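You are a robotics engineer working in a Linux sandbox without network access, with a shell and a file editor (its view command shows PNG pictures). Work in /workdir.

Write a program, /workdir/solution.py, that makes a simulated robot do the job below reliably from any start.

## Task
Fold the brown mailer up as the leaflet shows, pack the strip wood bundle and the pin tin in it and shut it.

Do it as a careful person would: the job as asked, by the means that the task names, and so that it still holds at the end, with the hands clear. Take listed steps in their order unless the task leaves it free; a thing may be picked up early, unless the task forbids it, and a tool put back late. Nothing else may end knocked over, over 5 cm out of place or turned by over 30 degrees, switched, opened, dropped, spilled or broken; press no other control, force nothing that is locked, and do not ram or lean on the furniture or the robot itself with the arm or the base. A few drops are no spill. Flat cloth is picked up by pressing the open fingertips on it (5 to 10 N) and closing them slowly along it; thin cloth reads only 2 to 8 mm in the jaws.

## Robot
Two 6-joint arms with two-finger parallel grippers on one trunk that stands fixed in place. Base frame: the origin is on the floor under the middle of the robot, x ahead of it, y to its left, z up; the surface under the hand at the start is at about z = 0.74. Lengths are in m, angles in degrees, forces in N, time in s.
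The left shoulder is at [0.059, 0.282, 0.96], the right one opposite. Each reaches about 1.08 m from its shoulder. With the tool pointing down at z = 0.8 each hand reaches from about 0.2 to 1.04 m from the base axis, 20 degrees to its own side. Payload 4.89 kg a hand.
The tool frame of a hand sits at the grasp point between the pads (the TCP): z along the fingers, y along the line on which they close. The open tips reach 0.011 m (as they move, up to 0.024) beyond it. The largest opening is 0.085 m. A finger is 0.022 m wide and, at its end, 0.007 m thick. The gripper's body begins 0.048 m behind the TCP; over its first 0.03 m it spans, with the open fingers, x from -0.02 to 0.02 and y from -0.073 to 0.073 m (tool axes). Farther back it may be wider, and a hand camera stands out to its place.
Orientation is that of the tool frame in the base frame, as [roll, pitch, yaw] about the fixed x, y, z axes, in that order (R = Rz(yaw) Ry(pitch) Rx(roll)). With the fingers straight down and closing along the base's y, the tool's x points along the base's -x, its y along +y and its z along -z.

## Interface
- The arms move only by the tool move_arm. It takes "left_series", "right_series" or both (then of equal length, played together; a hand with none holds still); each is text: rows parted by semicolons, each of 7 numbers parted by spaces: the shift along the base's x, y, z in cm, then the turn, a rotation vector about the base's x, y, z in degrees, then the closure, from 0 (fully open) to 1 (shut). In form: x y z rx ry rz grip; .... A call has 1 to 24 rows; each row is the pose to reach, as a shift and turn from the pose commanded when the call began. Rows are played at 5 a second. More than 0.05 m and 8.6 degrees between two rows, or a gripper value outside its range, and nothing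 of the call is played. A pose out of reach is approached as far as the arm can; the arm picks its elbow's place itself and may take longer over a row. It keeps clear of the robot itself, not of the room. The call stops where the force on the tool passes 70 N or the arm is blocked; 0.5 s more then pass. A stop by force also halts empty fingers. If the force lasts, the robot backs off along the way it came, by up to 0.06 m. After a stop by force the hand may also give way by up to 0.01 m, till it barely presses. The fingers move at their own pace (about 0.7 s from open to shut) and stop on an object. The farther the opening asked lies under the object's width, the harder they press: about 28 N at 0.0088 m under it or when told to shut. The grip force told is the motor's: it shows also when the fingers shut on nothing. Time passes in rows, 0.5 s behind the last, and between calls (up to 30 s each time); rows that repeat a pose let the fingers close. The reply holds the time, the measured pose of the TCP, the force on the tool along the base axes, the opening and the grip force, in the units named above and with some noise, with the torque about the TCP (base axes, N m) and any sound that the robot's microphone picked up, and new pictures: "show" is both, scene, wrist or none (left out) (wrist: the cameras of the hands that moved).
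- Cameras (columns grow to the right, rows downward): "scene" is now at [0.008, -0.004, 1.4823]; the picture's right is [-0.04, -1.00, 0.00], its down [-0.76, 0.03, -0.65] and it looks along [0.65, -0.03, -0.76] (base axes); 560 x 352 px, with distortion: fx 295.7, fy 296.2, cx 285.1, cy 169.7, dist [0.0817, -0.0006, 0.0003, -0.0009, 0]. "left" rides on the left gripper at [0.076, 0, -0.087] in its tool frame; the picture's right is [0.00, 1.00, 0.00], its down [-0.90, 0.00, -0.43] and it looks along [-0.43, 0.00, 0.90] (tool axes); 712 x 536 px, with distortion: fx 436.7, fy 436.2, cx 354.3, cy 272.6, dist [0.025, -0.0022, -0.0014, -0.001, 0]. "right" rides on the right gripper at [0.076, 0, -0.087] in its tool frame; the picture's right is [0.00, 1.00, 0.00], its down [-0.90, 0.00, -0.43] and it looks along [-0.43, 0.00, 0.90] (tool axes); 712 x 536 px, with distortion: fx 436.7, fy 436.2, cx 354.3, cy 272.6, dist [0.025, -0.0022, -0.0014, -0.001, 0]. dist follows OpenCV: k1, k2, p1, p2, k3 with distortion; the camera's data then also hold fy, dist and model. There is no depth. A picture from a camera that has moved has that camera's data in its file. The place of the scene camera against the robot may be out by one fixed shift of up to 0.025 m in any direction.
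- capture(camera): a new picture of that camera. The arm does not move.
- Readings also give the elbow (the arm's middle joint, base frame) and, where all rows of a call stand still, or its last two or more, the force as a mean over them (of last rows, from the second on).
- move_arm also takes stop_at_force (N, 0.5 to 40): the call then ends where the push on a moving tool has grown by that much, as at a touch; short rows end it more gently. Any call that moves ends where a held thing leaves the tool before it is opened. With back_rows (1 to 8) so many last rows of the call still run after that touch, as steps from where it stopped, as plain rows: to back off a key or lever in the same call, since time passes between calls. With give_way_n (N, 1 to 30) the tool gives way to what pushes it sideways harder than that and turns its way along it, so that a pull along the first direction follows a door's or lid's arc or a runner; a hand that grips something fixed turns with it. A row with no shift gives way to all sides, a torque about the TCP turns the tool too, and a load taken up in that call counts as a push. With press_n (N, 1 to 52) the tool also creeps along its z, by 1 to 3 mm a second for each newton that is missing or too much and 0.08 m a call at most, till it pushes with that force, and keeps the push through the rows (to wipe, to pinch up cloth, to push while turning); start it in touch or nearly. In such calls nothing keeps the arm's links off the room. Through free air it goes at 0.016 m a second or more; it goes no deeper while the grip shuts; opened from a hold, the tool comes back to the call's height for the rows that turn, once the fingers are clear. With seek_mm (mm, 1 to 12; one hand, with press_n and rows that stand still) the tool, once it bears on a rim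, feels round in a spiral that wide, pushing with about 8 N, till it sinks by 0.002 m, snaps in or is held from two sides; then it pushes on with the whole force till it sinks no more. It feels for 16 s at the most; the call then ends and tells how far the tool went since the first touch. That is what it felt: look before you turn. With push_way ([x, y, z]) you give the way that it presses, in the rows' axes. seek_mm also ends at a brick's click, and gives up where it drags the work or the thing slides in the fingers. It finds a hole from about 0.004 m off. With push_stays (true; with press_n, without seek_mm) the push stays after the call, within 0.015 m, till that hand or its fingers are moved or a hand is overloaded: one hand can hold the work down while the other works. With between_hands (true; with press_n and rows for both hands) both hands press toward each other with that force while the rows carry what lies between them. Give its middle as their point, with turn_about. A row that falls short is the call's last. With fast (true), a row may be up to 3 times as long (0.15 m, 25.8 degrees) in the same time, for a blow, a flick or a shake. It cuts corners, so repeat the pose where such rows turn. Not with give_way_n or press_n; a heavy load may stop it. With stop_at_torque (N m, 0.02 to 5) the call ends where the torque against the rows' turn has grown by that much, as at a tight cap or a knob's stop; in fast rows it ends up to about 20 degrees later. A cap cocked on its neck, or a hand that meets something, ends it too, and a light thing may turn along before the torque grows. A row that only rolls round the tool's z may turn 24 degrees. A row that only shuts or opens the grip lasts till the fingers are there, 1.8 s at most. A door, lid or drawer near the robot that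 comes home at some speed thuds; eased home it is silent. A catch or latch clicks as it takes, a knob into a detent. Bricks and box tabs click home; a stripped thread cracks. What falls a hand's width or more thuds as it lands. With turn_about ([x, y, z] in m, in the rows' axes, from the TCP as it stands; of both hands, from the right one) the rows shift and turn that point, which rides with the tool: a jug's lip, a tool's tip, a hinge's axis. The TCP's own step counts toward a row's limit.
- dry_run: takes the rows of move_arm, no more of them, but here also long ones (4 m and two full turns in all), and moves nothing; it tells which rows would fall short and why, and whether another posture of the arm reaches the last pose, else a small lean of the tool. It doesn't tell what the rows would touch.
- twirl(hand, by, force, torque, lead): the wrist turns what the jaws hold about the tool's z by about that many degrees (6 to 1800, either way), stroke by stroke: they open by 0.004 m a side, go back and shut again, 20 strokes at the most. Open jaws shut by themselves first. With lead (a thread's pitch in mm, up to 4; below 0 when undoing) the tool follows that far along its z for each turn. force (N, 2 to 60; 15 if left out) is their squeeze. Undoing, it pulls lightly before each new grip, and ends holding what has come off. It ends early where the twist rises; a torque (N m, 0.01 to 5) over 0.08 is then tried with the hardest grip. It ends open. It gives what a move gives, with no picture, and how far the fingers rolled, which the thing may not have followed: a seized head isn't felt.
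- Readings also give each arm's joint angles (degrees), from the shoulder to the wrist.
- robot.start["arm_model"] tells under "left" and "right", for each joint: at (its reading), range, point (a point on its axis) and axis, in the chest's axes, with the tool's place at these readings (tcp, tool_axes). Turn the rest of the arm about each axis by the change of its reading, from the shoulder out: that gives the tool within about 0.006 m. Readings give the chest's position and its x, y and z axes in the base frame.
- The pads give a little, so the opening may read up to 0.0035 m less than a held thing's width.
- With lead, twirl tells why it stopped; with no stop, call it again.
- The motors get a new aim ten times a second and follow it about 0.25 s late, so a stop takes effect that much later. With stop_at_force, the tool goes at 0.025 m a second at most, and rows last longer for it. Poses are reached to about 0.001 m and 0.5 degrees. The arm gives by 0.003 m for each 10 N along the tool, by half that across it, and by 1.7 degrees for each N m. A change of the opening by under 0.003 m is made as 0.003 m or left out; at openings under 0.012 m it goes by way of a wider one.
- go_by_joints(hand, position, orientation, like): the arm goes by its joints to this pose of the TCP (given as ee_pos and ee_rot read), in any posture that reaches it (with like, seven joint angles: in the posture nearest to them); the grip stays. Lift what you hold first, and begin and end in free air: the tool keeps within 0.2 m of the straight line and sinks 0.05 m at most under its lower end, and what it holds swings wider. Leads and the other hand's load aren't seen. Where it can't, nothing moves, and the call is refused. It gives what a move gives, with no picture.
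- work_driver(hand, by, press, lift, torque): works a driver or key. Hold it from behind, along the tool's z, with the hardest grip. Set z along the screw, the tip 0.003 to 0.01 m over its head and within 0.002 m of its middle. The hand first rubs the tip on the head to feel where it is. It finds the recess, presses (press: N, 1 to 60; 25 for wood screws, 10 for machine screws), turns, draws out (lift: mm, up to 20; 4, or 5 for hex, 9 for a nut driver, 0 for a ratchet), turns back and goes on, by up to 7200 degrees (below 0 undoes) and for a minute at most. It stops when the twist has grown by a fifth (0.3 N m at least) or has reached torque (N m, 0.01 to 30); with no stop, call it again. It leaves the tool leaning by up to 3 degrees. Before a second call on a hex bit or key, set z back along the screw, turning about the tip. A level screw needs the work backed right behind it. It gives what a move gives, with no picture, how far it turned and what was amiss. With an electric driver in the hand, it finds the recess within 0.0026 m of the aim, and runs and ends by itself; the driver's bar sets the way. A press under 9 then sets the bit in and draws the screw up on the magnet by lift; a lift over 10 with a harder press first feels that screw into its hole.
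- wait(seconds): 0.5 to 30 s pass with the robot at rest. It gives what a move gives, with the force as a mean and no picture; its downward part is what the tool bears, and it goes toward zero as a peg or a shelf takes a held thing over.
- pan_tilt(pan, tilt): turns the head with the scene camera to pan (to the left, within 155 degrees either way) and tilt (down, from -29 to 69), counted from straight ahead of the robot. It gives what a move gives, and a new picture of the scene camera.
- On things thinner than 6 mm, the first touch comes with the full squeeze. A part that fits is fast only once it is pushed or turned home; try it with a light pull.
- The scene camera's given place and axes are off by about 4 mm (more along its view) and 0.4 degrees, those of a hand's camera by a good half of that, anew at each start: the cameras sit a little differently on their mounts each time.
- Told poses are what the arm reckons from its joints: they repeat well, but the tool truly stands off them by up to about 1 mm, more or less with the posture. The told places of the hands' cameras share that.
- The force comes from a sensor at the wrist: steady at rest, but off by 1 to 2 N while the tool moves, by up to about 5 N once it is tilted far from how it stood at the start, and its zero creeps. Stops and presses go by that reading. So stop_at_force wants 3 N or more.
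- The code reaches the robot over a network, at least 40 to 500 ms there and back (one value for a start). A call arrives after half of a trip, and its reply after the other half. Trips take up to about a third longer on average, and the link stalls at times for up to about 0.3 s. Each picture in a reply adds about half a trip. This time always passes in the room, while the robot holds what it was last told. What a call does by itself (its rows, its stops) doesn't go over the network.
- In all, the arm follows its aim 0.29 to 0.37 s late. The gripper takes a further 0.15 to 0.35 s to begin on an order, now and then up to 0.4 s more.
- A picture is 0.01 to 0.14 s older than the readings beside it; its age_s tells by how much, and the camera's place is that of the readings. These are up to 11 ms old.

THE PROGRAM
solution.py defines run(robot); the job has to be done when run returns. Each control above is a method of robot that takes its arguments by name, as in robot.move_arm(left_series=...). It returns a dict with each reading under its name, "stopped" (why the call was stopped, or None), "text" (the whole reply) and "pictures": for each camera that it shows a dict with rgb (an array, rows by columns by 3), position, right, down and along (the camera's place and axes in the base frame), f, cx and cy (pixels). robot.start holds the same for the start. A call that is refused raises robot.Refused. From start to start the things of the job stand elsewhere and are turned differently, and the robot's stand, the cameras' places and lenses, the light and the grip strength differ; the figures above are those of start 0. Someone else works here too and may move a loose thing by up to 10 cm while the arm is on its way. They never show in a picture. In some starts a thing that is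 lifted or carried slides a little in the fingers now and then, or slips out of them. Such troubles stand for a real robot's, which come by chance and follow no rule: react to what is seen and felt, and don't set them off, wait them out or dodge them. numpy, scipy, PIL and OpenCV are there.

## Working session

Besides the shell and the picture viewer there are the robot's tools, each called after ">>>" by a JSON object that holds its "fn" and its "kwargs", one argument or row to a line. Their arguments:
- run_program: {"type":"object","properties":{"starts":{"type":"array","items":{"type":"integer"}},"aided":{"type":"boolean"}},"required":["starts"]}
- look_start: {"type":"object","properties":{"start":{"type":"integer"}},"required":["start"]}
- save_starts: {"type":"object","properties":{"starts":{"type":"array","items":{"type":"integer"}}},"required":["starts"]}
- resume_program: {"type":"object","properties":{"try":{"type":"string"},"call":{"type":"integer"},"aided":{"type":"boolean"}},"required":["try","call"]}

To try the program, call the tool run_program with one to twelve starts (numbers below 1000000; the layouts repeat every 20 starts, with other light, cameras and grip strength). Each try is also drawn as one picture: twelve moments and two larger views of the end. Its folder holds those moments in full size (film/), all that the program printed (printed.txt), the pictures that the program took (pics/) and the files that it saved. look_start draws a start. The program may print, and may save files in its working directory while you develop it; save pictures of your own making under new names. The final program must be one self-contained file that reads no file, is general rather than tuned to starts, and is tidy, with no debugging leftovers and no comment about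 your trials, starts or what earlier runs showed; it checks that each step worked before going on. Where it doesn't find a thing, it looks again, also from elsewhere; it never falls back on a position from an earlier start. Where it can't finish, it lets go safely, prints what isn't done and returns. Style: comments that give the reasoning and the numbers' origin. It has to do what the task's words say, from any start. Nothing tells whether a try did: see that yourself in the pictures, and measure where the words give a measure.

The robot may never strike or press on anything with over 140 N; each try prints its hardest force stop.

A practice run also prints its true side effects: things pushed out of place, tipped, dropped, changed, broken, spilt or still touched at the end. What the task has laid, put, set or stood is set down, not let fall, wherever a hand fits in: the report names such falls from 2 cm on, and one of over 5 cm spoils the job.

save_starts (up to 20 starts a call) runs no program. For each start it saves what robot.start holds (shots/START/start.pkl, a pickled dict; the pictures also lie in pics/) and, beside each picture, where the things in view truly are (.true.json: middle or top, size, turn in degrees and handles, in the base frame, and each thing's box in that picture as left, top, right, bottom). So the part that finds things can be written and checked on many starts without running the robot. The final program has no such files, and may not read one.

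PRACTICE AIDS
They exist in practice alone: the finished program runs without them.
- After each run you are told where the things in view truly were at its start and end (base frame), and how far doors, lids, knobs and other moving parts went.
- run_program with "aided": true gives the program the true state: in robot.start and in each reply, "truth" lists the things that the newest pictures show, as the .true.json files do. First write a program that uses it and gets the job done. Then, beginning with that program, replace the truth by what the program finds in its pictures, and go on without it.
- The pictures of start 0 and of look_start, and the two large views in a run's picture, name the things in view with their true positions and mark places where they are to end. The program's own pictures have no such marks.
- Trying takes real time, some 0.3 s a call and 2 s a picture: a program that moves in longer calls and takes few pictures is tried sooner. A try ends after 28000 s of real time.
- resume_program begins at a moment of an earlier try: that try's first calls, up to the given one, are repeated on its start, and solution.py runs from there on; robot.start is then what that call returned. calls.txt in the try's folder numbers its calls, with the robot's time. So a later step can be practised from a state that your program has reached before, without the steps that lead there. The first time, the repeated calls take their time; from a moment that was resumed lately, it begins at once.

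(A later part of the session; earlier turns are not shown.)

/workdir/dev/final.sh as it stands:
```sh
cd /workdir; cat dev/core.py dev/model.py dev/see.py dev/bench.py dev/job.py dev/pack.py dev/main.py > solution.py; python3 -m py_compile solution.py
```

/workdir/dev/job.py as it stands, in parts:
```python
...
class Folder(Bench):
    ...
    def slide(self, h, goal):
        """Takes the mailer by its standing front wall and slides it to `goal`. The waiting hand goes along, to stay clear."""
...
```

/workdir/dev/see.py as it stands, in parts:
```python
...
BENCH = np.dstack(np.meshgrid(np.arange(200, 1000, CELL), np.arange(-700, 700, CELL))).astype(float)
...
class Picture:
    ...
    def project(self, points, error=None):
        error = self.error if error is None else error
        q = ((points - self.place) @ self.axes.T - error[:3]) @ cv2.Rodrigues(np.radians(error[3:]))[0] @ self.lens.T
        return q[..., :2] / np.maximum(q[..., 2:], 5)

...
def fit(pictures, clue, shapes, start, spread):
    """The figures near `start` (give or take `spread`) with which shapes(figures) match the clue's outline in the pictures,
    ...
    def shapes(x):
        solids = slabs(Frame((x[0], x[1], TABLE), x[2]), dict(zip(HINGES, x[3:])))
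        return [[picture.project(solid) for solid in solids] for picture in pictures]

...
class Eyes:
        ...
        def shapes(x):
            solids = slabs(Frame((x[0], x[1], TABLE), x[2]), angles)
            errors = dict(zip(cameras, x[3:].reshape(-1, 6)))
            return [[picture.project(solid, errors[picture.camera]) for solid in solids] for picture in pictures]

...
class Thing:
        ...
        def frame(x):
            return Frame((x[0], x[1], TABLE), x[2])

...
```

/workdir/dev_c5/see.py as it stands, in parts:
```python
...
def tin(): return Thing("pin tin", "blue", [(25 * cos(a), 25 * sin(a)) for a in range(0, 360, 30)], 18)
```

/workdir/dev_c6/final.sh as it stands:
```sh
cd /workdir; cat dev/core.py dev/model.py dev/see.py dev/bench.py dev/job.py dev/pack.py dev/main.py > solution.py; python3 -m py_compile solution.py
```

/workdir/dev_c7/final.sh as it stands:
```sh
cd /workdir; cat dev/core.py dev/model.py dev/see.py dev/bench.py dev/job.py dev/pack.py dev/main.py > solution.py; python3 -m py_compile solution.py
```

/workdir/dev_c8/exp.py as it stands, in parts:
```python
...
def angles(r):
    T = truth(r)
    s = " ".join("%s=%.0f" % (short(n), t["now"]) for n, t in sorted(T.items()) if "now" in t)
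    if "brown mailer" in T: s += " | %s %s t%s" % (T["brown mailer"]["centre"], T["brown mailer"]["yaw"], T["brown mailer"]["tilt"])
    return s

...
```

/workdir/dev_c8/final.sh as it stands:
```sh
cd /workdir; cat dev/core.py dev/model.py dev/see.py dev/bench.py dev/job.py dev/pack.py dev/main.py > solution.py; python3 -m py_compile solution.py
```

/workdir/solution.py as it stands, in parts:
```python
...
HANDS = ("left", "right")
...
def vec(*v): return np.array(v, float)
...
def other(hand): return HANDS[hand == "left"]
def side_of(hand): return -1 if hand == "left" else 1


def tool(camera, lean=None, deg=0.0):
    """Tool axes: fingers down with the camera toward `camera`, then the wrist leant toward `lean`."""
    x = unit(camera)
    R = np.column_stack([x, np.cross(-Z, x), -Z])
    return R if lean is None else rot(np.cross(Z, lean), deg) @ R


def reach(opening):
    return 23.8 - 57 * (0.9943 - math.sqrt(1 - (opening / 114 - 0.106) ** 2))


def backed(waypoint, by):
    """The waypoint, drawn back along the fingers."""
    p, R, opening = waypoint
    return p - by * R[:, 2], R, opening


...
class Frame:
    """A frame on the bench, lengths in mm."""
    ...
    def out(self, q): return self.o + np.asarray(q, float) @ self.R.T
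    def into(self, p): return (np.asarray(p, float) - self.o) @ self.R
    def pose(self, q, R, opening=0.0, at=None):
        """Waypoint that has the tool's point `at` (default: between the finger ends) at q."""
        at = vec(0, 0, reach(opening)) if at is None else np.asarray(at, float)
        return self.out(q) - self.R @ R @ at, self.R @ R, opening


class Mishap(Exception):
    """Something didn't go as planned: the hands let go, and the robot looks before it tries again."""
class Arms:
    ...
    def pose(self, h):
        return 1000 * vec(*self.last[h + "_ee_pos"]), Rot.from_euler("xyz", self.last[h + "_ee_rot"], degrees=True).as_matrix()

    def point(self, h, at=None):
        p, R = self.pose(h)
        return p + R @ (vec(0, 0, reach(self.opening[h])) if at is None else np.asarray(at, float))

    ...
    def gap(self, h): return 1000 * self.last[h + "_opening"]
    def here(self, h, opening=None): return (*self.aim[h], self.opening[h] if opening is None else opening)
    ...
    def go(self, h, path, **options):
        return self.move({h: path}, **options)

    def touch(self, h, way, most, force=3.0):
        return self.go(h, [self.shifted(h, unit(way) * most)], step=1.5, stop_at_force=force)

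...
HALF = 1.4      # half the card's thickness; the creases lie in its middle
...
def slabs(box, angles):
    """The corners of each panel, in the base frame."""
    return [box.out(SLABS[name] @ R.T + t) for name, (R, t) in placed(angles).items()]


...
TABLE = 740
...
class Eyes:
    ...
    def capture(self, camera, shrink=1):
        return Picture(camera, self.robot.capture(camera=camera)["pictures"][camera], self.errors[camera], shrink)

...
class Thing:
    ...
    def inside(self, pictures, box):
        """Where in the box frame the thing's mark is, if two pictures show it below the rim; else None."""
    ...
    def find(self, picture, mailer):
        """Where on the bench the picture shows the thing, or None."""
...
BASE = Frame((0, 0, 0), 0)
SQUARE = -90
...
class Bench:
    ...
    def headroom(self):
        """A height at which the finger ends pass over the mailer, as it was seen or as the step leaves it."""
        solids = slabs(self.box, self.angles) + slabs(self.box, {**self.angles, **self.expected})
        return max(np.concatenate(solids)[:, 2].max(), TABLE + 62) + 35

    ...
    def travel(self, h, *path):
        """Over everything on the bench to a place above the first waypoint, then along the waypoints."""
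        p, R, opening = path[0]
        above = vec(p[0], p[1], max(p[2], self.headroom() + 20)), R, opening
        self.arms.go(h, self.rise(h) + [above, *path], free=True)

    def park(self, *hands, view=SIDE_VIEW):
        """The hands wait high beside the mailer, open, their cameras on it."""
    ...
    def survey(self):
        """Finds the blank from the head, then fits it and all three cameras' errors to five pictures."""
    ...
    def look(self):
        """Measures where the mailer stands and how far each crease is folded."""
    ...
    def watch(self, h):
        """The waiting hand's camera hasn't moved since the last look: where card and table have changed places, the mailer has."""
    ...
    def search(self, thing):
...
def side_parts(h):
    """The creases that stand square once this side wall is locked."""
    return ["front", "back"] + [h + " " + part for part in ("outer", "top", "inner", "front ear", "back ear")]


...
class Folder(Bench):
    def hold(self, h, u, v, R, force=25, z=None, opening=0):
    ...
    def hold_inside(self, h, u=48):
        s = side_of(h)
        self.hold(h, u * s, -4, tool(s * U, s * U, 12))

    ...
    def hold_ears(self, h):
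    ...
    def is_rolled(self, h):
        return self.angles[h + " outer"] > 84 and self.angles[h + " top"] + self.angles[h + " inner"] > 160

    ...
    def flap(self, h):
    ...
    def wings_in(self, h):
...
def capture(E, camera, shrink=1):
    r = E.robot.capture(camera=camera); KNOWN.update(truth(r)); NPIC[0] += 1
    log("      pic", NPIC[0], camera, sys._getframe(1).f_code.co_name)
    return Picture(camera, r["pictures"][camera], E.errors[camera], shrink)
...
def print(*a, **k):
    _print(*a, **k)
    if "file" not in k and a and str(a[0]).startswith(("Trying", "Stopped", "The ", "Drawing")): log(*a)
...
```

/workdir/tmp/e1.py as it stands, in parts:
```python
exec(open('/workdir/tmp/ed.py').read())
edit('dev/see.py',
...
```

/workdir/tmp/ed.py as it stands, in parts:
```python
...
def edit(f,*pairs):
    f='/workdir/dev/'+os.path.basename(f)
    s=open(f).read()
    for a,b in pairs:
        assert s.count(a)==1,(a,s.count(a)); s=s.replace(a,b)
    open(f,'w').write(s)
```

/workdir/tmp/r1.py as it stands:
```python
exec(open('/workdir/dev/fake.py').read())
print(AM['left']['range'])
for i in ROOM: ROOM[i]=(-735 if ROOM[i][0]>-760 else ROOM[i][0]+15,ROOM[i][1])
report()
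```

```bash
cd /workdir && cat dev/see.py
```

```text
# ---------------------------------------------------------------- seeing
# A hand's camera in its tool frame, and boxes round the open fingers, which are always in its picture.
CAMERA = vec(76, 0, -87)
CAMERA_AXES = vec((0, 1, 0), (-0.902, 0, -0.431), (-0.431, 0, 0.902))
FINGERS = [vec(*[(x * w, s * y, z) for x in (-1, 1) for w, ys, z in ((12, (39, 52), 14), (18, (39, 80), -45)) for y in ys])
           for s in (-1, 1)]
# The cells of a plan view of all that the hands can reach, and the finished box's opening in the box frame.
CELL = 5
BENCH = np.dstack(np.meshgrid(np.arange(200, 1000, CELL), np.arange(-700, 700, CELL))).astype(float)
MOUTH = vec((86, 48, 60), (-86, 48, 60), (-86, -48, 60), (86, -48, 60))


def paint(size, shapes):
    """A mask of the shapes' convex hulls, drawn to a sixteenth of a pixel."""
    mask = np.zeros(size, np.uint8)
    for shape in shapes:
        cv2.fillConvexPoly(mask, cv2.convexHull(np.round(16 * np.clip(shape, -3000, 3000)).astype(np.int32)), 1, shift=4)
    return mask


def sample(image, pixels):
    return cv2.remap(image, np.ascontiguousarray(pixels, np.float32), None, cv2.INTER_LINEAR)


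class Picture:
    """A picture freed of its lens's distortion, with maps from -1 (no) to 1 (yes) of what each pixel shows.
    `error` is how the camera sits off its told place: a shift and a turn in its own axes."""

    def __init__(self, camera, shot, error, shrink=1):
        self.camera, self.error = camera, error
        self.place, self.axes = 1000 * vec(*shot["position"]), vec(shot["right"], shot["down"], shot["along"])
        lens = vec((shot["f"], 0, shot["cx"]), (0, shot.get("fy", shot["f"]), shot["cy"]), (0, 0, 1))
        self.lens = lens / vec(shrink, shrink, 1)[:, None]
        raw = cv2.blur(np.asarray(shot["rgb"], np.float32), (shrink, shrink))
        size = raw.shape[1] // shrink, raw.shape[0] // shrink
        grid = cv2.initUndistortRectifyMap(lens, vec(*shot.get("dist", [0] * 5)), None, self.lens, size, cv2.CV_32F)
        rgb = cv2.remap(raw, *grid, cv2.INTER_LINEAR, borderMode=cv2.BORDER_REPLICATE)
        self.seen = np.zeros(rgb.shape[:2], np.uint8)
        self.seen[3:-3, 3:-3] = 1
        if camera in HANDS:
            self.seen[self.fill([(finger - CAMERA) @ CAMERA_AXES.T @ self.axes + self.place for finger in FINGERS]) > 0] = 0
        # Colours are taken as log ratios to the bench's top, the greenest part of any picture, so that brightness and
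        # colour cast drop out. Each threshold lies about midway between the thing's colour and its surroundings'.
        coarse = cv2.blur(rgb, (9, 9))[::4, ::4]
        green = np.log(coarse + 100) @ (-0.7, 1, -0.3)
        table = np.log(np.median(coarse[green > np.percentile(green, 85)], axis=0) + 6)
        r, g, b = cv2.split(np.log(cv2.GaussianBlur(rgb, (0, 0), 0.6) + 6) - table)
        self.light = g
        self.maps = {name: np.clip(value, -1, 1) * self.seen for name, value in (
            ("card", np.minimum((r - b - 0.26) / 0.12, (r - g - 0.21) / 0.1)),
            ("stuff", (r - g - 0.16) / 0.1),                                            # anything but the green top
            ("blue", (b - (r + g) / 2 - 0.3) / 0.2),                                    # the tin
            ("pale", np.minimum((0.24 - np.abs(r - b)) / 0.1, (g + 0.6) / 0.2)))}       # the bundle's label

    def project(self, points, error=None):
        error = self.error if error is None else error
        q = ((points - self.place) @ self.axes.T - error[:3]) @ cv2.Rodrigues(np.radians(error[3:]))[0] @ self.lens.T
        return q[..., :2] / np.maximum(q[..., 2:], 5)

    def ground(self, pixels, z):
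        """Where the rays through these pixels meet the level z."""
        place = self.place + self.error[:3] @ self.axes
        axes = cv2.Rodrigues(np.radians(self.error[3:]))[0].T @ self.axes
        rays = np.c_[pixels, np.ones(len(pixels))] @ np.linalg.inv(self.lens).T @ axes
        return place + rays * (z - place[2]) / rays[:, 2:]

    def fill(self, solids):
        return paint(self.seen.shape, [self.project(solid) for solid in solids])

    def hide(self, solids):
        shown = 1 - cv2.dilate(self.fill(solids), np.ones((5, 5)))
        self.seen, self.maps = self.seen * shown, {name: image * shown for name, image in self.maps.items()}

    def score(self, clue, solids):
        return cv2.sumElems(cv2.bitwise_and(self.maps[clue], self.maps[clue], mask=self.fill(solids)))[0]

    def outline(self, shapes):
        """Points 4 pixels apart on the common outline of convex shapes, as weights of their corners, and the normals there."""
        mask, pixels = paint(self.seen.shape, shapes), np.concatenate(shapes)
        weights, normals, first = [np.zeros((0, len(pixels)))], [np.zeros((0, 2))], 0
        for shape in shapes:
            hull = first + cv2.convexHull(shape.astype(np.float32), returnPoints=False)[:, 0]
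            first += len(shape)
            for a, b in zip(hull, np.roll(hull, -1)):
                along = pixels[b] - pixels[a]
                n = round(min(np.linalg.norm(along), 600) / 4 + 0.1)
                if n:
                    w = np.zeros((n, len(pixels)))
                    w[:, b] = (np.arange(n) + 0.5) / n
                    w[:, a] = 1 - w[:, b]
                    weights.append(w)
                    normals.append(np.tile(unit((along[1], -along[0])), (n, 1)))
        weights, normals = np.concatenate(weights), np.concatenate(normals)
        if not len(weights):
            return weights, normals
        # An edge counts only where no other shape lies just outside it and nothing hides it.
        across = (weights @ pixels)[:, None] + normals[:, None] * vec(-4, 2, 4)[:, None]
        keep = (sample(mask, across)[:, 1:].max(1) == 0) & (sample(self.seen, across).min(1) > 0)
        return weights[keep], normals[keep]

    def border(self, clue, points, normals, most):
        """How far along the normals the clue ends, within `most` pixels, and how plainly (0 to 1)."""
        steps = np.arange(-most - 3, most + 3.1, 0.5)
        lines = points[:, None] + normals[:, None] * steps[:, None]
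        sideways = normals[:, None, ::-1] * (1, -1)
        profile = np.mean([sample(self.maps[clue], lines + k * sideways) for k in (-1.3, 0, 1.3)], axis=0)
        windows = np.lib.stride_tricks.sliding_window_view(profile, 13, axis=1)
        inner, outer = windows[..., :4].mean(2), windows[..., 9:].mean(2)
        drop = windows[..., :6].mean(2) - windows[..., 7:].mean(2) - 0.5 * (steps[6:-6] / most) ** 2
        each, best = np.arange(len(points)), drop.argmax(1)
        inner, outer = inner[each, best], outer[each, best]
        share = (windows[each, best, 4:9].mean(1) - outer) / np.maximum(inner - outer, 0.5)
        miss = steps[6 + best] + 2.5 * (share - 0.5)
        # Blur lends the brighter side's colour to the darker one, which shifts the border by up to a pixel.
        bright = sample(self.light, points[:, None] + normals[:, None] * (miss[:, None] + (-1.5, 1.5))[..., None]) @ (1, -1)
        return miss - np.clip(0.8 * (bright - 0.3), -0.8, 0.8), np.clip(np.minimum(inner, -outer) * 2, 0, 1)


def fit(pictures, clue, shapes, start, spread):
    """The figures near `start` (give or take `spread`) with which shapes(figures) match the clue's outline in the pictures,
    and the share of that outline which is then found in its place. Robust least squares, with an ever narrower search."""
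    x = start = np.asarray(start, float)
    for most in (12, 8, 5, 3, 3):
        now = shapes(x)
        nudged = [shapes(x + 0.05 * nudge) for nudge in np.eye(len(x))]
        slopes, misses, plain = [], [], []
        for k, picture in enumerate(pictures):
            pixels = np.concatenate(now[k])
            weights, normals = picture.outline(now[k])
            if len(weights):
                miss, sure = picture.border(clue, weights @ pixels, normals, most)
                moves = [weights @ (np.concatenate(n[k]) - pixels) for n in nudged]
                slopes.append(np.column_stack([np.sum(move * normals, axis=1) / 0.05 for move in moves]))
                misses.append(miss)
                plain.append(sure)
        if not slopes:
            return x, 0.0
        slopes, misses, plain = map(np.concatenate, (slopes, misses, plain))
        change, hold = np.zeros(len(x)), np.asarray(spread, float) ** -2
        for _ in range(4):
            trust = plain / (1 + ((misses - slopes @ change) / (0.3 * most)) ** 2) / 4
            change = np.linalg.solve(slopes.T * trust @ slopes + np.diag(hold), slopes.T @ (trust * misses) + hold * (start - x))
        x = x + change
    return x, float(np.mean((plain > 0.5) & (np.abs(misses - slopes @ change) < 2)))


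def plan_view(picture, image, z):
    """An image in the picture's pixels as it falls on the level z, on the cells of BENCH."""
    return sample(image, picture.project(np.dstack([BENCH, np.full(BENCH.shape[:2], z)])))


def front_edge(picture):
    """The x at which the bench's green top begins."""
    green = plan_view(picture, picture.maps["stuff"], TABLE) < -0.5
    return BENCH[0, np.argmax(green.mean(0) > 0.3), 0]


def locate(picture, box, angles, swivel=180):
    """The mailer's frame to about a cell, wherever it lies: its outline at each turn is slid over the plan view."""
    r = 400 // CELL
    view, found = np.pad(plan_view(picture, picture.maps["card"], TABLE), r), []
    for yaw in box.yaw + np.arange(-swivel, swivel, 4):
        shadows = [picture.ground(picture.project(slab), TABLE) for slab in slabs(Frame(box.o, yaw), angles)]
        mask = paint((2 * r + 1, 2 * r + 1), [(shadow - box.o)[:, :2] / CELL + r for shadow in shadows])
        pattern = 2 * mask.astype(np.float32) - cv2.dilate(mask, np.ones((9, 9)))    # card within, none just around it
        _, best, _, cell = cv2.minMaxLoc(cv2.matchTemplate(view, pattern, cv2.TM_CCORR))
        found.append((best, yaw, cell))
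    _, yaw, (i, j) = max(found)
    return Frame((*BENCH[j, i], TABLE), (yaw + 180) % 360 - 180)


def swing(pictures, box, guesses, names):
    """The crease angles, roughly: from each guess, each named crease is tried over its whole swing, for what covers most
    card and least else. Where the pictures can't tell, the nearest guess wins, and the first one before the others."""
    def worth(angles):
        solids = slabs(box, angles)
        off = np.abs([[angles[name] - guess[name] for name in names] for guess in guesses])
        return sum(picture.score("card", solids) for picture in pictures) - 10 * off.min(0).sum() - 2 * off[0].sum()

    results = []
    for angles in guesses:
        for steps in (np.arange(-120, 121, 10), np.arange(-8, 9, 4)):
            for name in names:
                angles = max(({**angles, name: np.clip(angles[name] + step, -90, 91)} for step in steps), key=worth)
        results.append(angles)
    return max(results, key=worth)


def refine(pictures, box, angles, bent):
    """The mailer's frame and crease angles, finely, and how well they match. Only the `bent` creases may change much."""
    def shapes(x):
        solids = slabs(Frame((x[0], x[1], TABLE), x[2]), dict(zip(HINGES, x[3:])))
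        return [[picture.project(solid) for solid in solids] for picture in pictures]

    start = [*box.o[:2], box.yaw] + [angles[name] for name in HINGES]
    x, match = fit(pictures, "card", shapes, start, [10, 10, 3] + [8 if name in bent else 0.7 for name in HINGES])
    return Frame((x[0], x[1], TABLE), x[2]), dict(zip(HINGES, x[3:])), match


class Eyes:
    def __init__(self, robot):
        self.robot = robot
        self.errors = {camera: np.zeros(6) for camera in ("scene", *HANDS)}

    def capture(self, camera, shrink=1):
        return Picture(camera, self.robot.capture(camera=camera)["pictures"][camera], self.errors[camera], shrink)

    def calibrate(self, pictures, box, angles):
        """The blank serves as a target: its place and the cameras' errors are fitted together, within their told spreads."""
        cameras = list(self.errors)

        def shapes(x):
            solids = slabs(Frame((x[0], x[1], TABLE), x[2]), angles)
            errors = dict(zip(cameras, x[3:].reshape(-1, 6)))
            return [[picture.project(solid, errors[picture.camera]) for solid in solids] for picture in pictures]

        spread = [30, 30, 5] + [15] * 3 + [0.5] * 3 + ([2.5] * 3 + [0.3] * 3) * 2
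        x, match = fit(pictures, "card", shapes, np.r_[box.o[:2], box.yaw, np.zeros(18)], spread)
        for camera, error in zip(cameras, x[3:].reshape(-1, 6)):
            self.errors[camera][:] = error
        return Frame((x[0], x[1], TABLE), x[2]), match


class Thing:
    """A thing to pack. `clue` is the map that shows it on the bench, `mark` the one that shows it against card,
    and `grip` how high above its underside the finger ends hold it."""

    def __init__(self, name, clue, mark, outline, height, grip):
        self.name, self.clue, self.mark, self.solid, self.grip = name, clue, mark, prism(outline, height), grip
        self.length, self.width, self.height = np.ptp(self.solid, axis=0)
        self.frame, self.lifted = None, False

    def inside(self, pictures, box):
        """Where in the box frame the thing's mark is, if the rays from two pictures meet below the rim; else None."""
        rays = []
        for picture in pictures:
            mask = picture.fill([box.out(MOUTH)]) * (picture.maps[self.mark] > 0)
            mask = cv2.morphologyEx(cv2.morphologyEx(mask, cv2.MORPH_CLOSE, np.ones((3, 3))), cv2.MORPH_OPEN, np.ones((7, 7)))
            if mask.sum() < 200:
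                return None
            middle = np.argwhere(mask).mean(0)[None, ::-1]
            rays.append([box.into(picture.ground(middle, TABLE + z)[0]) for z in range(10, 100)])
        first, second = np.array(rays)
        place = ((first + second) / 2)[np.linalg.norm(first - second, axis=1).argmin()]
        return place if place[2] < 55 else None

    def patch(self, yaw, scale, wider=0):
        """The thing's footprint in plan view, scaled and then widened by so many cells."""
        mask = paint((41, 41), [(self.solid * scale @ rot(Z, yaw).T)[:, :2] / CELL + 20])
        return cv2.dilate(mask, np.ones((2 * wider + 1,) * 2)).astype(np.float32)

    def find(self, picture, mailer):
        """Where on the bench the picture shows the thing, or None."""
        if self.clue == "stuff":
            picture.hide(mailer)
        clue, light, card = (plan_view(picture, image, TABLE + self.height / 2)
                             for image in (picture.maps[self.clue], np.clip(picture.light, -1.2, 0.3), picture.maps["card"]))
        found = []
        for yaw in range(0, 180 if self.length > self.width else 1, 6):
            inside, around = self.patch(yaw, 0.9), self.patch(yaw, 1, 4) - self.patch(yaw, 1, 2)
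            contrast = inside / inside.sum() - around / around.sum()
            score = cv2.filter2D(clue, -1, contrast)    # 2 for a perfect match
            if self.clue == "stuff":
                # Unlike a shadow the bundle isn't dark, and unlike other wood it has a label in its middle.
                label = self.patch(yaw, (0.35, 0.7, 1))
                score += np.minimum(cv2.filter2D(light, -1, contrast), 0)
                score -= 0.5 * np.maximum(cv2.filter2D(card, -1, label / label.sum()), 0)
            _, best, _, cell = cv2.minMaxLoc(score)
            found.append((best, yaw, cell))
        best, yaw, (i, j) = max(found)
        if best <= 1.25:
            return None

        def frame(x):
            return Frame((x[0], x[1], TABLE), x[2])

        x, match = fit([picture], self.clue, lambda x: [[picture.project(frame(x).out(self.solid))]], (*BENCH[j, i], yaw), (20, 20, 10))
        return frame(x) if match > 0.5 else None
```

```bash
cd /workdir && cat dev/dbg.py dev/same.py; cat dev/lg.sh dev/tl.sh; cat tmp/ed.py
```

```text
# ================================================================ DEV ONLY
import json, sys, time
def log(*a):
    with open("log.txt", "a") as f: print(*a, file=f)
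def both(*a):
    print(*a); log(*a)
def truth(r):
    t = r.get("truth", [])
    t = t.get("things", []) if isinstance(t, dict) else t
    return {x["name"].replace("brown mailer ", "").replace(" wall", "").replace("lid wing", "wing").replace("tuck ", ""): x for x in t}
def brief(n): return "".join(w[0] for w in n.split()).upper() if n not in ("lid", "flap") else n
JOB = [None]
_play = Arms.play
def play(A, plans, free, options):
    stopped = _play(A, plans, free, options)
    for h in plans:
        d = A.pose(h)[0] - plans[h][-1][0]
        if free and not stopped and np.linalg.norm(d) > 2: log("   resync", h, d.round(1))
    f = sys._getframe(1)
    while f.f_code.co_name in ("move", "go", "touch", "press", "travel"): f = f.f_back
    B = JOB[0].box or BASE
    T = truth(A.last)
    for h in plans:
        log("%5.0f %s:%d%s" % (A.last["time_s"], f.f_code.co_name, f.f_lineno, " T" if "stop_at_force" in options else " P" if "press_n" in options else ""), h[0],
            "%.1f %.1f %.1f" % tuple(B.into(A.point(h))), "F %.0f %.0f %.0f" % tuple(A.force(h) @ B.R), "g%.1f" % A.gap(h), "|" if stopped else "",
            " ".join("%s=%.0f" % (brief(n), t["now"]) for n, t in sorted(T.items()) if "now" in t and abs(t["now"]) > 0.6))
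    if stopped and "as was asked" not in stopped: (log if "left the tool" in stopped and not A.carrying else both)("  STOP", f.f_code.co_name, stopped[:85])
    for l in A.last["text"].split("\n"):
        k = l.split(":")[0]
        if not k.startswith(("left", "right", "time_s", "chest", "head", "stopped", "pictures", "truth", "stops so")) and l.strip(): log("  TXT", l[:140])
        elif "short" in l: both("  TXT", l[:150])
    return stopped
Arms.play = play
def state(B, a):
    f = lambda *ns: "/".join("%.0f" % (a[n] + 1e-9) if n in a else "?" for n in ns).replace("-0", "0")
    return "%.0f,%.0f,%.0f W%s E%s L%s R%s G%s LF%s" % (*B.o[:2], B.yaw, f("front", "back"), f("left front ear", "left back ear", "right front ear", "right back ear"),
        f("left outer", "left top", "left inner"), f("right outer", "right top", "right inner"), f("left wing", "right wing"), f("lid", "flap"))
KNOWN = {}
NPIC = [0]
_capture = Eyes.capture
def capture(E, camera, shrink=1):
    r = E.robot.capture(camera=camera); KNOWN.update(truth(r)); NPIC[0] += 1
    log("      pic", NPIC[0], camera, sys._getframe(1).f_code.co_name)
    return Picture(camera, r["pictures"][camera], E.errors[camera], shrink)
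Eyes.capture = capture
_refine, MATCH = refine, []
def refine(*a):
    r = _refine(*a); MATCH.append(r[2]); return r
def save(J):
    fr = lambda F: F and [*F.o, F.yaw]
    with open("states.json", "a") as f:
        print(json.dumps(dict(t=J.arms.last["time_s"], pic=NPIC[0], box=fr(J.box), edge=J.edge and float(J.edge), angles=J.angles, locked=list(J.locked), errors={c: list(e) for c, e in J.eyes.errors.items()},
            things=[(fr(t.frame), bool(t.lifted)) for t in (J.bundle, J.tin)])), file=f)
def wrap(name):
    inner = getattr(Job, name)
    def outer(J, *a):
        KNOWN.clear(); del MATCH[:]; t = time.process_time()
        try: inner(J, *a)
        finally:
            if name == "search":
                th = a[0]; T = KNOWN.get(th.name)
                log("     ", th.name[:9], th.frame and "%s %.0f" % (J.box.into(th.frame.o)[:2].round(), th.frame.yaw - J.box.yaw), "err %s" % (th.frame.o - 1000 * vec(*T["centre"]))[:2].round() if T and th.frame else "")
            else:
                (both if VERBOSE or len(MATCH) > 1 else log)("%4.0f %s" % (J.arms.last["time_s"], "%.2f" % MATCH[-1] if MATCH else ""), state(J.box, J.angles), "(%d fits, %.0fs)" % (len(MATCH), time.process_time() - t) if len(MATCH) > 1 else "")
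                if J.bundle.lifted and J.angles["lid"] < 0: log("     inside", *[p if p is None else p.round() for p in map(J.packed, (J.bundle, J.tin))])
                m = KNOWN.get("brown mailer")
                if m: log("     true", state(Frame(1000 * vec(*m["centre"]), m["yaw"]), {n: t["now"] for n, t in KNOWN.items() if "now" in t}),
                          *["%s %s" % (n[:3], J.box.into(1000 * vec(*KNOWN[n]["centre"])).round()) for n in (J.bundle.name, J.tin.name) if n in KNOWN])
            save(J)
    setattr(Job, name, outer)
for _n in ("look", "survey", "search"): wrap(_n)
_init = Job.__init__
def init(J, robot): _init(J, robot); JOB[0] = J
Job.__init__ = init
_achieve = Job.achieve
def achieve(J, what, done, do, *a):
    def do2():
        log("=====", what)
        if what == UNTIL: raise SystemExit("until " + what)
        do()
    _achieve(J, what, done, do2, *a)
Job.achieve = achieve
_print = print
def print(*a, **k):
    _print(*a, **k)
    if "file" not in k and a and str(a[0]).startswith(("Trying", "Stopped", "The ", "Drawing")): log(*a)
def restore(J):
    S = min(RESUME, key=lambda s: abs(s['t'] - J.robot.start['time_s'])); fr = lambda f: f and Frame(f[:3], f[3])
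    J.box, J.angles, J.locked = fr(S["box"]), S["angles"], set(S["locked"])
    J.edge = S.get("edge", J.box.o[0] - 125)
    for c, e in S["errors"].items(): J.eyes.errors[c][:] = e
    for t, (f, p) in zip((J.bundle, J.tin), S["things"]): t.frame, t.lifted = fr(f), p
    J.clicks_before = {h: 0 for h in HANDS if J.is_rolled(h)}; J.arms.clicks = 1
    J.look()
_survey = Job.survey
Job.survey = lambda J: restore(J) if J.robot.start["time_s"] > 1 else _survey(J)
_correct = Job.correct
Job.correct = lambda J, s: (log("   correct", (s / 0.6).round(1)), _correct(J, s))
# digest of all motions (offline replay) and of perception on saved pictures: python3 dev/same.py
exec(open('/workdir/dev/fake.py').read())
import hashlib, glob
from PIL import Image
for i in (0,6,12,17,18):
    J=Replay(i); J.survey()
    for step in J.steps(): J.achieve(*step,J.make_room)
    a=np.array([np.r_[p,R.ravel(),o] for _,poses,_ in J.arms.log for p,R,o in poses.values()])
    print(i,a.shape,'%.4f'%np.abs(a*np.linspace(1,2,len(a))[:,None]).sum())
def pic(f):
    d=json.load(open(f.replace('.png','.json'))); d['rgb']=np.array(Image.open(f).convert('RGB')); return Picture(f[:-4].split('_')[-1],d,np.zeros(6))
J=Replay(3); p=pic('/workdir/shots/3/pics/000_scene.png'); B=locate(p,Frame((600,0,740),-90),J.angles); E=Eyes(None); B,m=E.calibrate([p],B,J.angles)
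print(B.o,B.yaw,m,front_edge(p),[(f.o,f.yaw) for t in (J.bundle,J.tin) for f in [Thing.find(t,p,slabs(B,J.angles))]])
S=[json.loads(l) for l in open('/workdir/runs/062_start39/states.json')]
fs=[f for f in sorted(glob.glob('/workdir/runs/062_start39/pics/*.png')) if '/000' not in f]
for s in (S[-12],S[-5],S[-1]):
    P=[pic(f) for f in fs[s['pic']-2:s['pic']]]; B=Frame(s['box'][:3],s['box'][3]); g={**s['angles'],'lid':20}
    B,a,m=refine(P,B,swing(P,B,[g,s['angles']],['lid','flap']),['lid','flap']); print(B.o,m,sum(a.values()),J.tin.inside(P,B),J.bundle.inside(P,B))
# sh dev/lg.sh RUN : summary of a run's log
for d in /workdir/runs/$1*; do echo "## $d"; grep -E "^=====|^ *[0-9]+ [01]\.[0-9]+ |Trying|Stopped|^The|STOP.*(limit|reach|blocked)|correct|${2:-XXXX}" $d/log.txt | awk '/^=====/{printf "%-22s", substr($0,7,22); next} {print}' | cut -c1-150; done
# sh dev/tl.sh RUN [from-pattern] : log without noise
awk "/${2:-.}/{n=1} n" /workdir/runs/$1*/log.txt | grep -v "^ *pic \| park:" | sed -E 's/ (LBE|LFE|RBE|RFE|LO|RO|LT|RT|LI|RI)=-?[0-9]+//g; s/ W[0-9?]+\/[0-9?]+ E[^ ]* L[^ ]* R[^ ]*//' | cut -c1-120
import os
def edit(f,*pairs):
    f='/workdir/dev/'+os.path.basename(f)
    s=open(f).read()
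    for a,b in pairs:
        assert s.count(a)==1,(a,s.count(a)); s=s.replace(a,b)
    open(f,'w').write(s)
```

```bash
cd /workdir && cp dev/pack.py tmp/pack_old.py && cp dev/main.py tmp/main_old.py && cat > dev/pack.py <<'EOF'


# ---------------------------------------------------------------- packing
class Packer(Folder):
    """The bundle goes along the back wall and the tin in front of it: side by side they take 86 of the box's 100 mm."""

    def hand_for(self, thing):
        return HANDS[int(thing.frame.o[1] < self.box.o[1])]

    def packed(self, thing):
        """Where the last look showed the thing in the box, or None."""
        return thing.inside(self.pictures.values(), self.box) if thing.lifted else None

    def take(self, h, thing):
        """Grips the thing across its width, after a close look from just above it, in case someone has moved it."""
        A = self.arms

        def at(z, opening):
            along = thing.frame.R[:, 0] if thing.length > thing.width else self.box.R @ V
            camera = along * np.sign(np.dot(along, (-1, -0.7 * side_of(h), 0)))     # the way that the wrist can turn
            return BASE.pose(thing.frame.o + z * Z, tool(camera), opening, (0, 0, reach(thing.width)))

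        for _ in range(3):
            self.travel(h, at(75, 85))
            before, found = thing.frame, thing.find(self.eyes.capture(h, 3), slabs(self.box, self.angles))
            if found is None:
                raise Mishap("the %s was moved" % thing.name)
            thing.frame = found
            if np.linalg.norm(found.o - before.o) < 20:
                break
        wide = min(thing.width + 32, 85)
        A.go(h, [at(50, wide), at(26, wide)], free=True)
        if A.go(h, [at(thing.grip, wide)], step=5, stop_at_force=6):
            raise Mishap("the fingers landed on something")
        A.go(h, [at(thing.grip, thing.width - 10)] * 2)     # 10 under the width gives the full squeeze
        if abs(A.gap(h) - thing.width + 1) > 4:
            raise Mishap("the %s isn't in the fingers" % thing.name)

    def carry(self, h, thing, places, camera, floor):
        """Carries the thing's underside along the places, feels down to the level `floor` and lets go."""
        A = self.arms
        at = (0, 0, reach(thing.width) + thing.grip)
        turned = A.aim[h][1] if camera is None else tool(camera)
        path = [BASE.pose(p, turned if i else A.aim[h][1], A.opening[h], at) for i, p in enumerate(places)]
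        A.carrying = True
        A.go(h, path, step=35)
        A.touch(h, -Z, A.point(h, at)[2] - floor + 1.5, 10)
        if A.gap(h) < thing.width - 4.5:    # the pads give by up to 3.5
            raise Mishap("the %s slipped" % thing.name)
        A.carrying = False
        A.go(h, [A.here(h, thing.width + 5)] * 2)

    def set_aside(self, thing):
        """Moves a thing out of the folding hands' way. It is carried low, so that a slip does no harm."""
        self.search(thing)
        h = self.hand_for(thing)
        s, desk = side_of(h), Frame(self.station().o, SQUARE)
        goal = desk.out((s * (300 + thing.length / 2), np.clip(desk.into(thing.frame.o)[1], 0, 120), 0))
        self.take(h, thing)
        self.carry(h, thing, [thing.frame.o + 12 * Z, goal + 12 * Z], None, TABLE)
        self.park(h)
        self.search(thing)

    def make_way(self, thing):
        """The gripper doesn't fit round a thing that lies close by the box: the box is then slid away from it."""
        h, B = self.hand_for(thing), self.box
        u, v, _ = B.into(thing.frame.o)
        if abs(u) < 180 and abs(v) < 140:
            self.slide(h, Frame(B.out((u - 200 * side_of(h)) * U), B.yaw))
            self.look()

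    def pack(self, thing, v, floor):
        """Sets the thing in the box at v, or shifts it there if it is inside already. It travels low, rises only beside
        the box, and crosses the side wall toward the front, where the gripper passes the upright wing."""
        within = self.packed(thing)
        if within is None:
            self.search(thing)
            self.make_way(thing)
        else:
            thing.frame = Frame(self.box.out(within * (1, 1, 0)), self.box.yaw)
        h, B = self.hand_for(thing), self.box
        camera = B.R @ (side_of(h) * U if thing.length > thing.width else -V)
        self.take(h, thing)
        self.watch(other(h))
        thing.lifted = True
        beside = vec(side_of(h) * 190, -28, 0)
        over = [beside + 14 * Z, beside + 88 * Z, beside + 88 * Z, 88 * Z, 88 * Z, 40 * Z] if within is None else []
        way = [B.into(thing.frame.o) + 14 * Z, *over, vec(0, v, 26)]
        self.carry(h, thing, B.out(way), camera, TABLE + floor)

    def push_back(self, h):
        """The open fingers go down in front of the bundle and push it to the back wall, which makes room for the tin."""
        A, B = self.arms, self.box

        def at(v, z):
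            return B.pose(vec(0, v, z), tool(-V, V, 12), 40)

        self.travel(h, at(-30, 100))
        self.watch(other(h))
        A.go(h, [at(-30, 55), at(-36, 30)], free=True)
        # If they land on the bundle instead, they drag it by its top.
        z = B.into(A.point(h))[2] - 3 if A.go(h, [at(-36, 9)], step=5, stop_at_force=5) else 9
        A.go(h, [at(1, z), at(1, z), at(-12, z + 3)], step=6)
EOF
cat > dev/main.py <<'EOF'


# ---------------------------------------------------------------- the job
class Job(Packer):
    def station(self):
        """Where the mailer is folded: with its front wall on the bench, and within 610, so that the leaning hands reach it.
        For the ears it has to be 480 out, or the arms meet the trunk. The farther out it is, the farther left it stands,
        which keeps the right elbow off the shelf on the wall."""
        x = np.clip(self.edge + 125, 480 if self.angles["back"] > 62 else 430, 610)
        return Frame((x, np.interp(x, (480, 610), (-60, 20)), TABLE), SQUARE)

    def far_hand(self): return "left" if self.box.yaw < SQUARE else "right"     # the one that the front wall is turned to
    def near_hand(self): return "right" if self.box.o[1] < 0 else "left"

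    def is_locked(self, h):
        """A side wall looks much the same with its tab on the slot's rim, so the click has to have been heard as well."""
        if self.is_rolled(h) and self.arms.clicks > self.clicks_before.get(h, math.inf):
            self.locked.update(side_parts(h))
        return h + " outer" in self.locked

    def is_clear(self, thing):
        """Till both side walls are locked the hands work at the strips' ends, out to 280 from the mailer's middle."""
        distance = np.linalg.norm(thing.frame.o - self.station().o) - thing.length / 2
        return all(map(self.is_locked, HANDS)) or distance > 280

    def is_square(self):
        """The mailer can only be slid by its standing front wall, while the lid is still out of the way."""
        fixed = self.angles["front"] < 62 or self.angles["lid"] > -12 and self.angles["back"] > 62
        return fixed or abs(self.box.yaw - SQUARE) < 6 and np.linalg.norm(self.box.o - self.station().o) < 25

    def lies_behind(self, thing, v):
        place = self.packed(thing)
        return place is not None and place[1] > v

    def hold_for_roll(self, h):
        if self.is_locked(h):
            self.hold_inside(h, 35)
        else:
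            self.hold_ears(h)

    def together(self, h, hold, work):
        hold(other(h))
        work(h)
        self.park(h)

    def steps(self):
        """(what, is it done, do it), in the leaflet's order. The least angles lie well under where a panel rests after a
        full bend, and above where it rests if the fingers have slipped off on the way."""
        def past(least, *names):
            return lambda: min(self.angles[name] for name in names) > least

        def held(hand, hold, work):
            return lambda: self.together(hand() if callable(hand) else hand, hold, work)

        def ears(h):
            return "fold the %s ears in" % h, past(60, h + " front ear", h + " back ear"), held(h, self.hold_inside, self.ears)

        def lift(h):
            return "lift the %s side wall" % h, past(20, h + " outer"), held(h, self.hold_inside, self.lift_side)

        def roll(h):
            return "lock the %s side wall" % h, lambda: self.is_locked(h), held(h, self.hold_for_roll, self.lock_side)

        def wing(h):
            return "fold the %s wing" % h, past(60, h + " wing"), held(h, lambda o: self.hold_inside(o, 35), self.wing)

        def pack(thing, v, floor, least):
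            return "pack the " + thing.name, lambda: self.lies_behind(thing, least), lambda: self.pack(thing, v, floor)

        return [("fold the front wall up", past(62, "front"), held(self.far_hand, self.hold_for_front, self.front_wall)),
                ("lift the back wall", past(30, "back"), held(self.near_hand, self.hold_for_back, self.lift_back)),
                ("fold the back wall up", past(66, "back"), held(self.near_hand, self.hold_for_back, self.back_wall)),
                *[step(h) for step in (ears, lift, roll, wing) for h in HANDS],
                # Across the bundle the gripper's heels fill the box, so it goes in at the middle and only to 12 over the floor.
                pack(self.bundle, -1.5, 14, -50),
                ("push the bundle to the back wall", lambda: self.lies_behind(self.bundle, 22),
                 lambda: self.push_back(self.near_hand())),
                # The tin leaves a gap at the front wall for the tuck flap.
                pack(self.tin, -16, 2 * HALF, -21.5),
                ("fold the tuck flap", past(42, "flap"), held(self.near_hand, self.hold_side, self.flap)),
                ("raise the lid", past(-12, "lid"), held(self.near_hand, self.hold_front, self.raise_lid)),
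                ("lead the wings inside", past(30, "lid"), lambda: self.wings_in(self.near_hand())),
                ("shut the lid", past(78, "lid"), held(self.near_hand, self.hold_side, self.tuck))]

    def make_room(self):
        """Comes before every step, as someone may have moved the mailer meanwhile."""
        for thing in (self.bundle, self.tin):
            self.achieve("set the %s aside" % thing.name, lambda: self.is_clear(thing), lambda: self.set_aside(thing))
        self.achieve("set the mailer square", self.is_square, lambda: self.slide(other(self.far_hand()), self.station()))

    def let_go(self):
        """After a mishap: sets down what is carried, opens what is pinched and draws the hands back, the holding one last."""
        A = self.arms
        carrying, A.carrying = A.carrying, False
        for h in sorted(HANDS, key=lambda h: h == self.holder):
            for attempt in range(6):
                try:
                    if A.gap(h) > A.opening[h] + 1.5:
                        if carrying:
                            A.touch(h, -Z, A.point(h)[2] - TABLE, 4)
                        A.go(h, [A.here(h, min(A.gap(h) + 12, 85))] * 2)
                    if A.point(h)[2] < self.headroom() and attempt < 3 and not A.blocked:
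                        A.go(h, [backed(A.here(h), 50)], step=10)
                    self.park(h)
                    break
                except Mishap as why:
                    print("Drawing the %s hand back: %s" % (h, why))

    def achieve(self, what, done, do, prepare=lambda: None):
        """Does a step and looks, again and again till the look shows it done."""
        for _ in range(4):
            if done():
                return
            prepare()
            try:
                do()
                self.look()
            except (Mishap, self.robot.Refused) as why:
                print("Trying to %s: %s" % (what, why))
                self.let_go()
                self.look()
        if not done():
            raise Mishap("four tries weren't enough to " + what)


def run(robot):
    job = Job(robot)
    steps = job.steps()
    try:
        job.survey()
        job.search(job.bundle)
        job.search(job.tin)
        while steps:
            job.achieve(*steps[0], job.make_room)
            steps.pop(0)
        print("The mailer is folded, packed and shut.")
    except (Mishap, robot.Refused) as why:
        if job.box:
            job.let_go()
        print("Stopped: %s. Not done: %s." % (why, ", ".join(step[0] for step in steps)))
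EOF
python3 dev/same.py | diff - tmp/base.txt && echo same; sh dev/final.sh; awk 'length>130{print FILENAME": "FNR": "length}' solution.py; wc solution.py; python3 -m pyflakes solution.py 2>&1 | head
```

```text
same
solution.py: 518: 136
 1344  9981 72028 solution.py
python3.13: No module named pyflakes
```

```bash
cd /workdir && sed -i 's/far_hand/front_hand/g' dev/*.py tmp/r1.py && cat > tmp/e.py <<'EOF'
exec(open('/workdir/tmp/ed.py').read())
edit('see.py',("""        x, match = fit([picture], self.clue, lambda x: [[picture.project(frame(x).out(self.solid))]], (*BENCH[j, i], yaw), (20, 20, 10))
""","""        def shapes(x):
            return [[picture.project(frame(x).out(self.solid))]]

        x, match = fit([picture], self.clue, shapes, (*BENCH[j, i], yaw), (20, 20, 10))
"""))
edit('main.py',("""    def front_hand(self): return "left" if self.box.yaw < SQUARE else "right"     # the one that the front wall is turned to""",
"""    def front_hand(self): return "left" if self.box.yaw < SQUARE else "right"   # the one that the front wall is turned to"""))
EOF
python3 tmp/e.py; python3 dev/same.py | diff - tmp/base.txt && echo same; sh dev/final.sh; cp -r dev dev_c10
```

```text
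same
```

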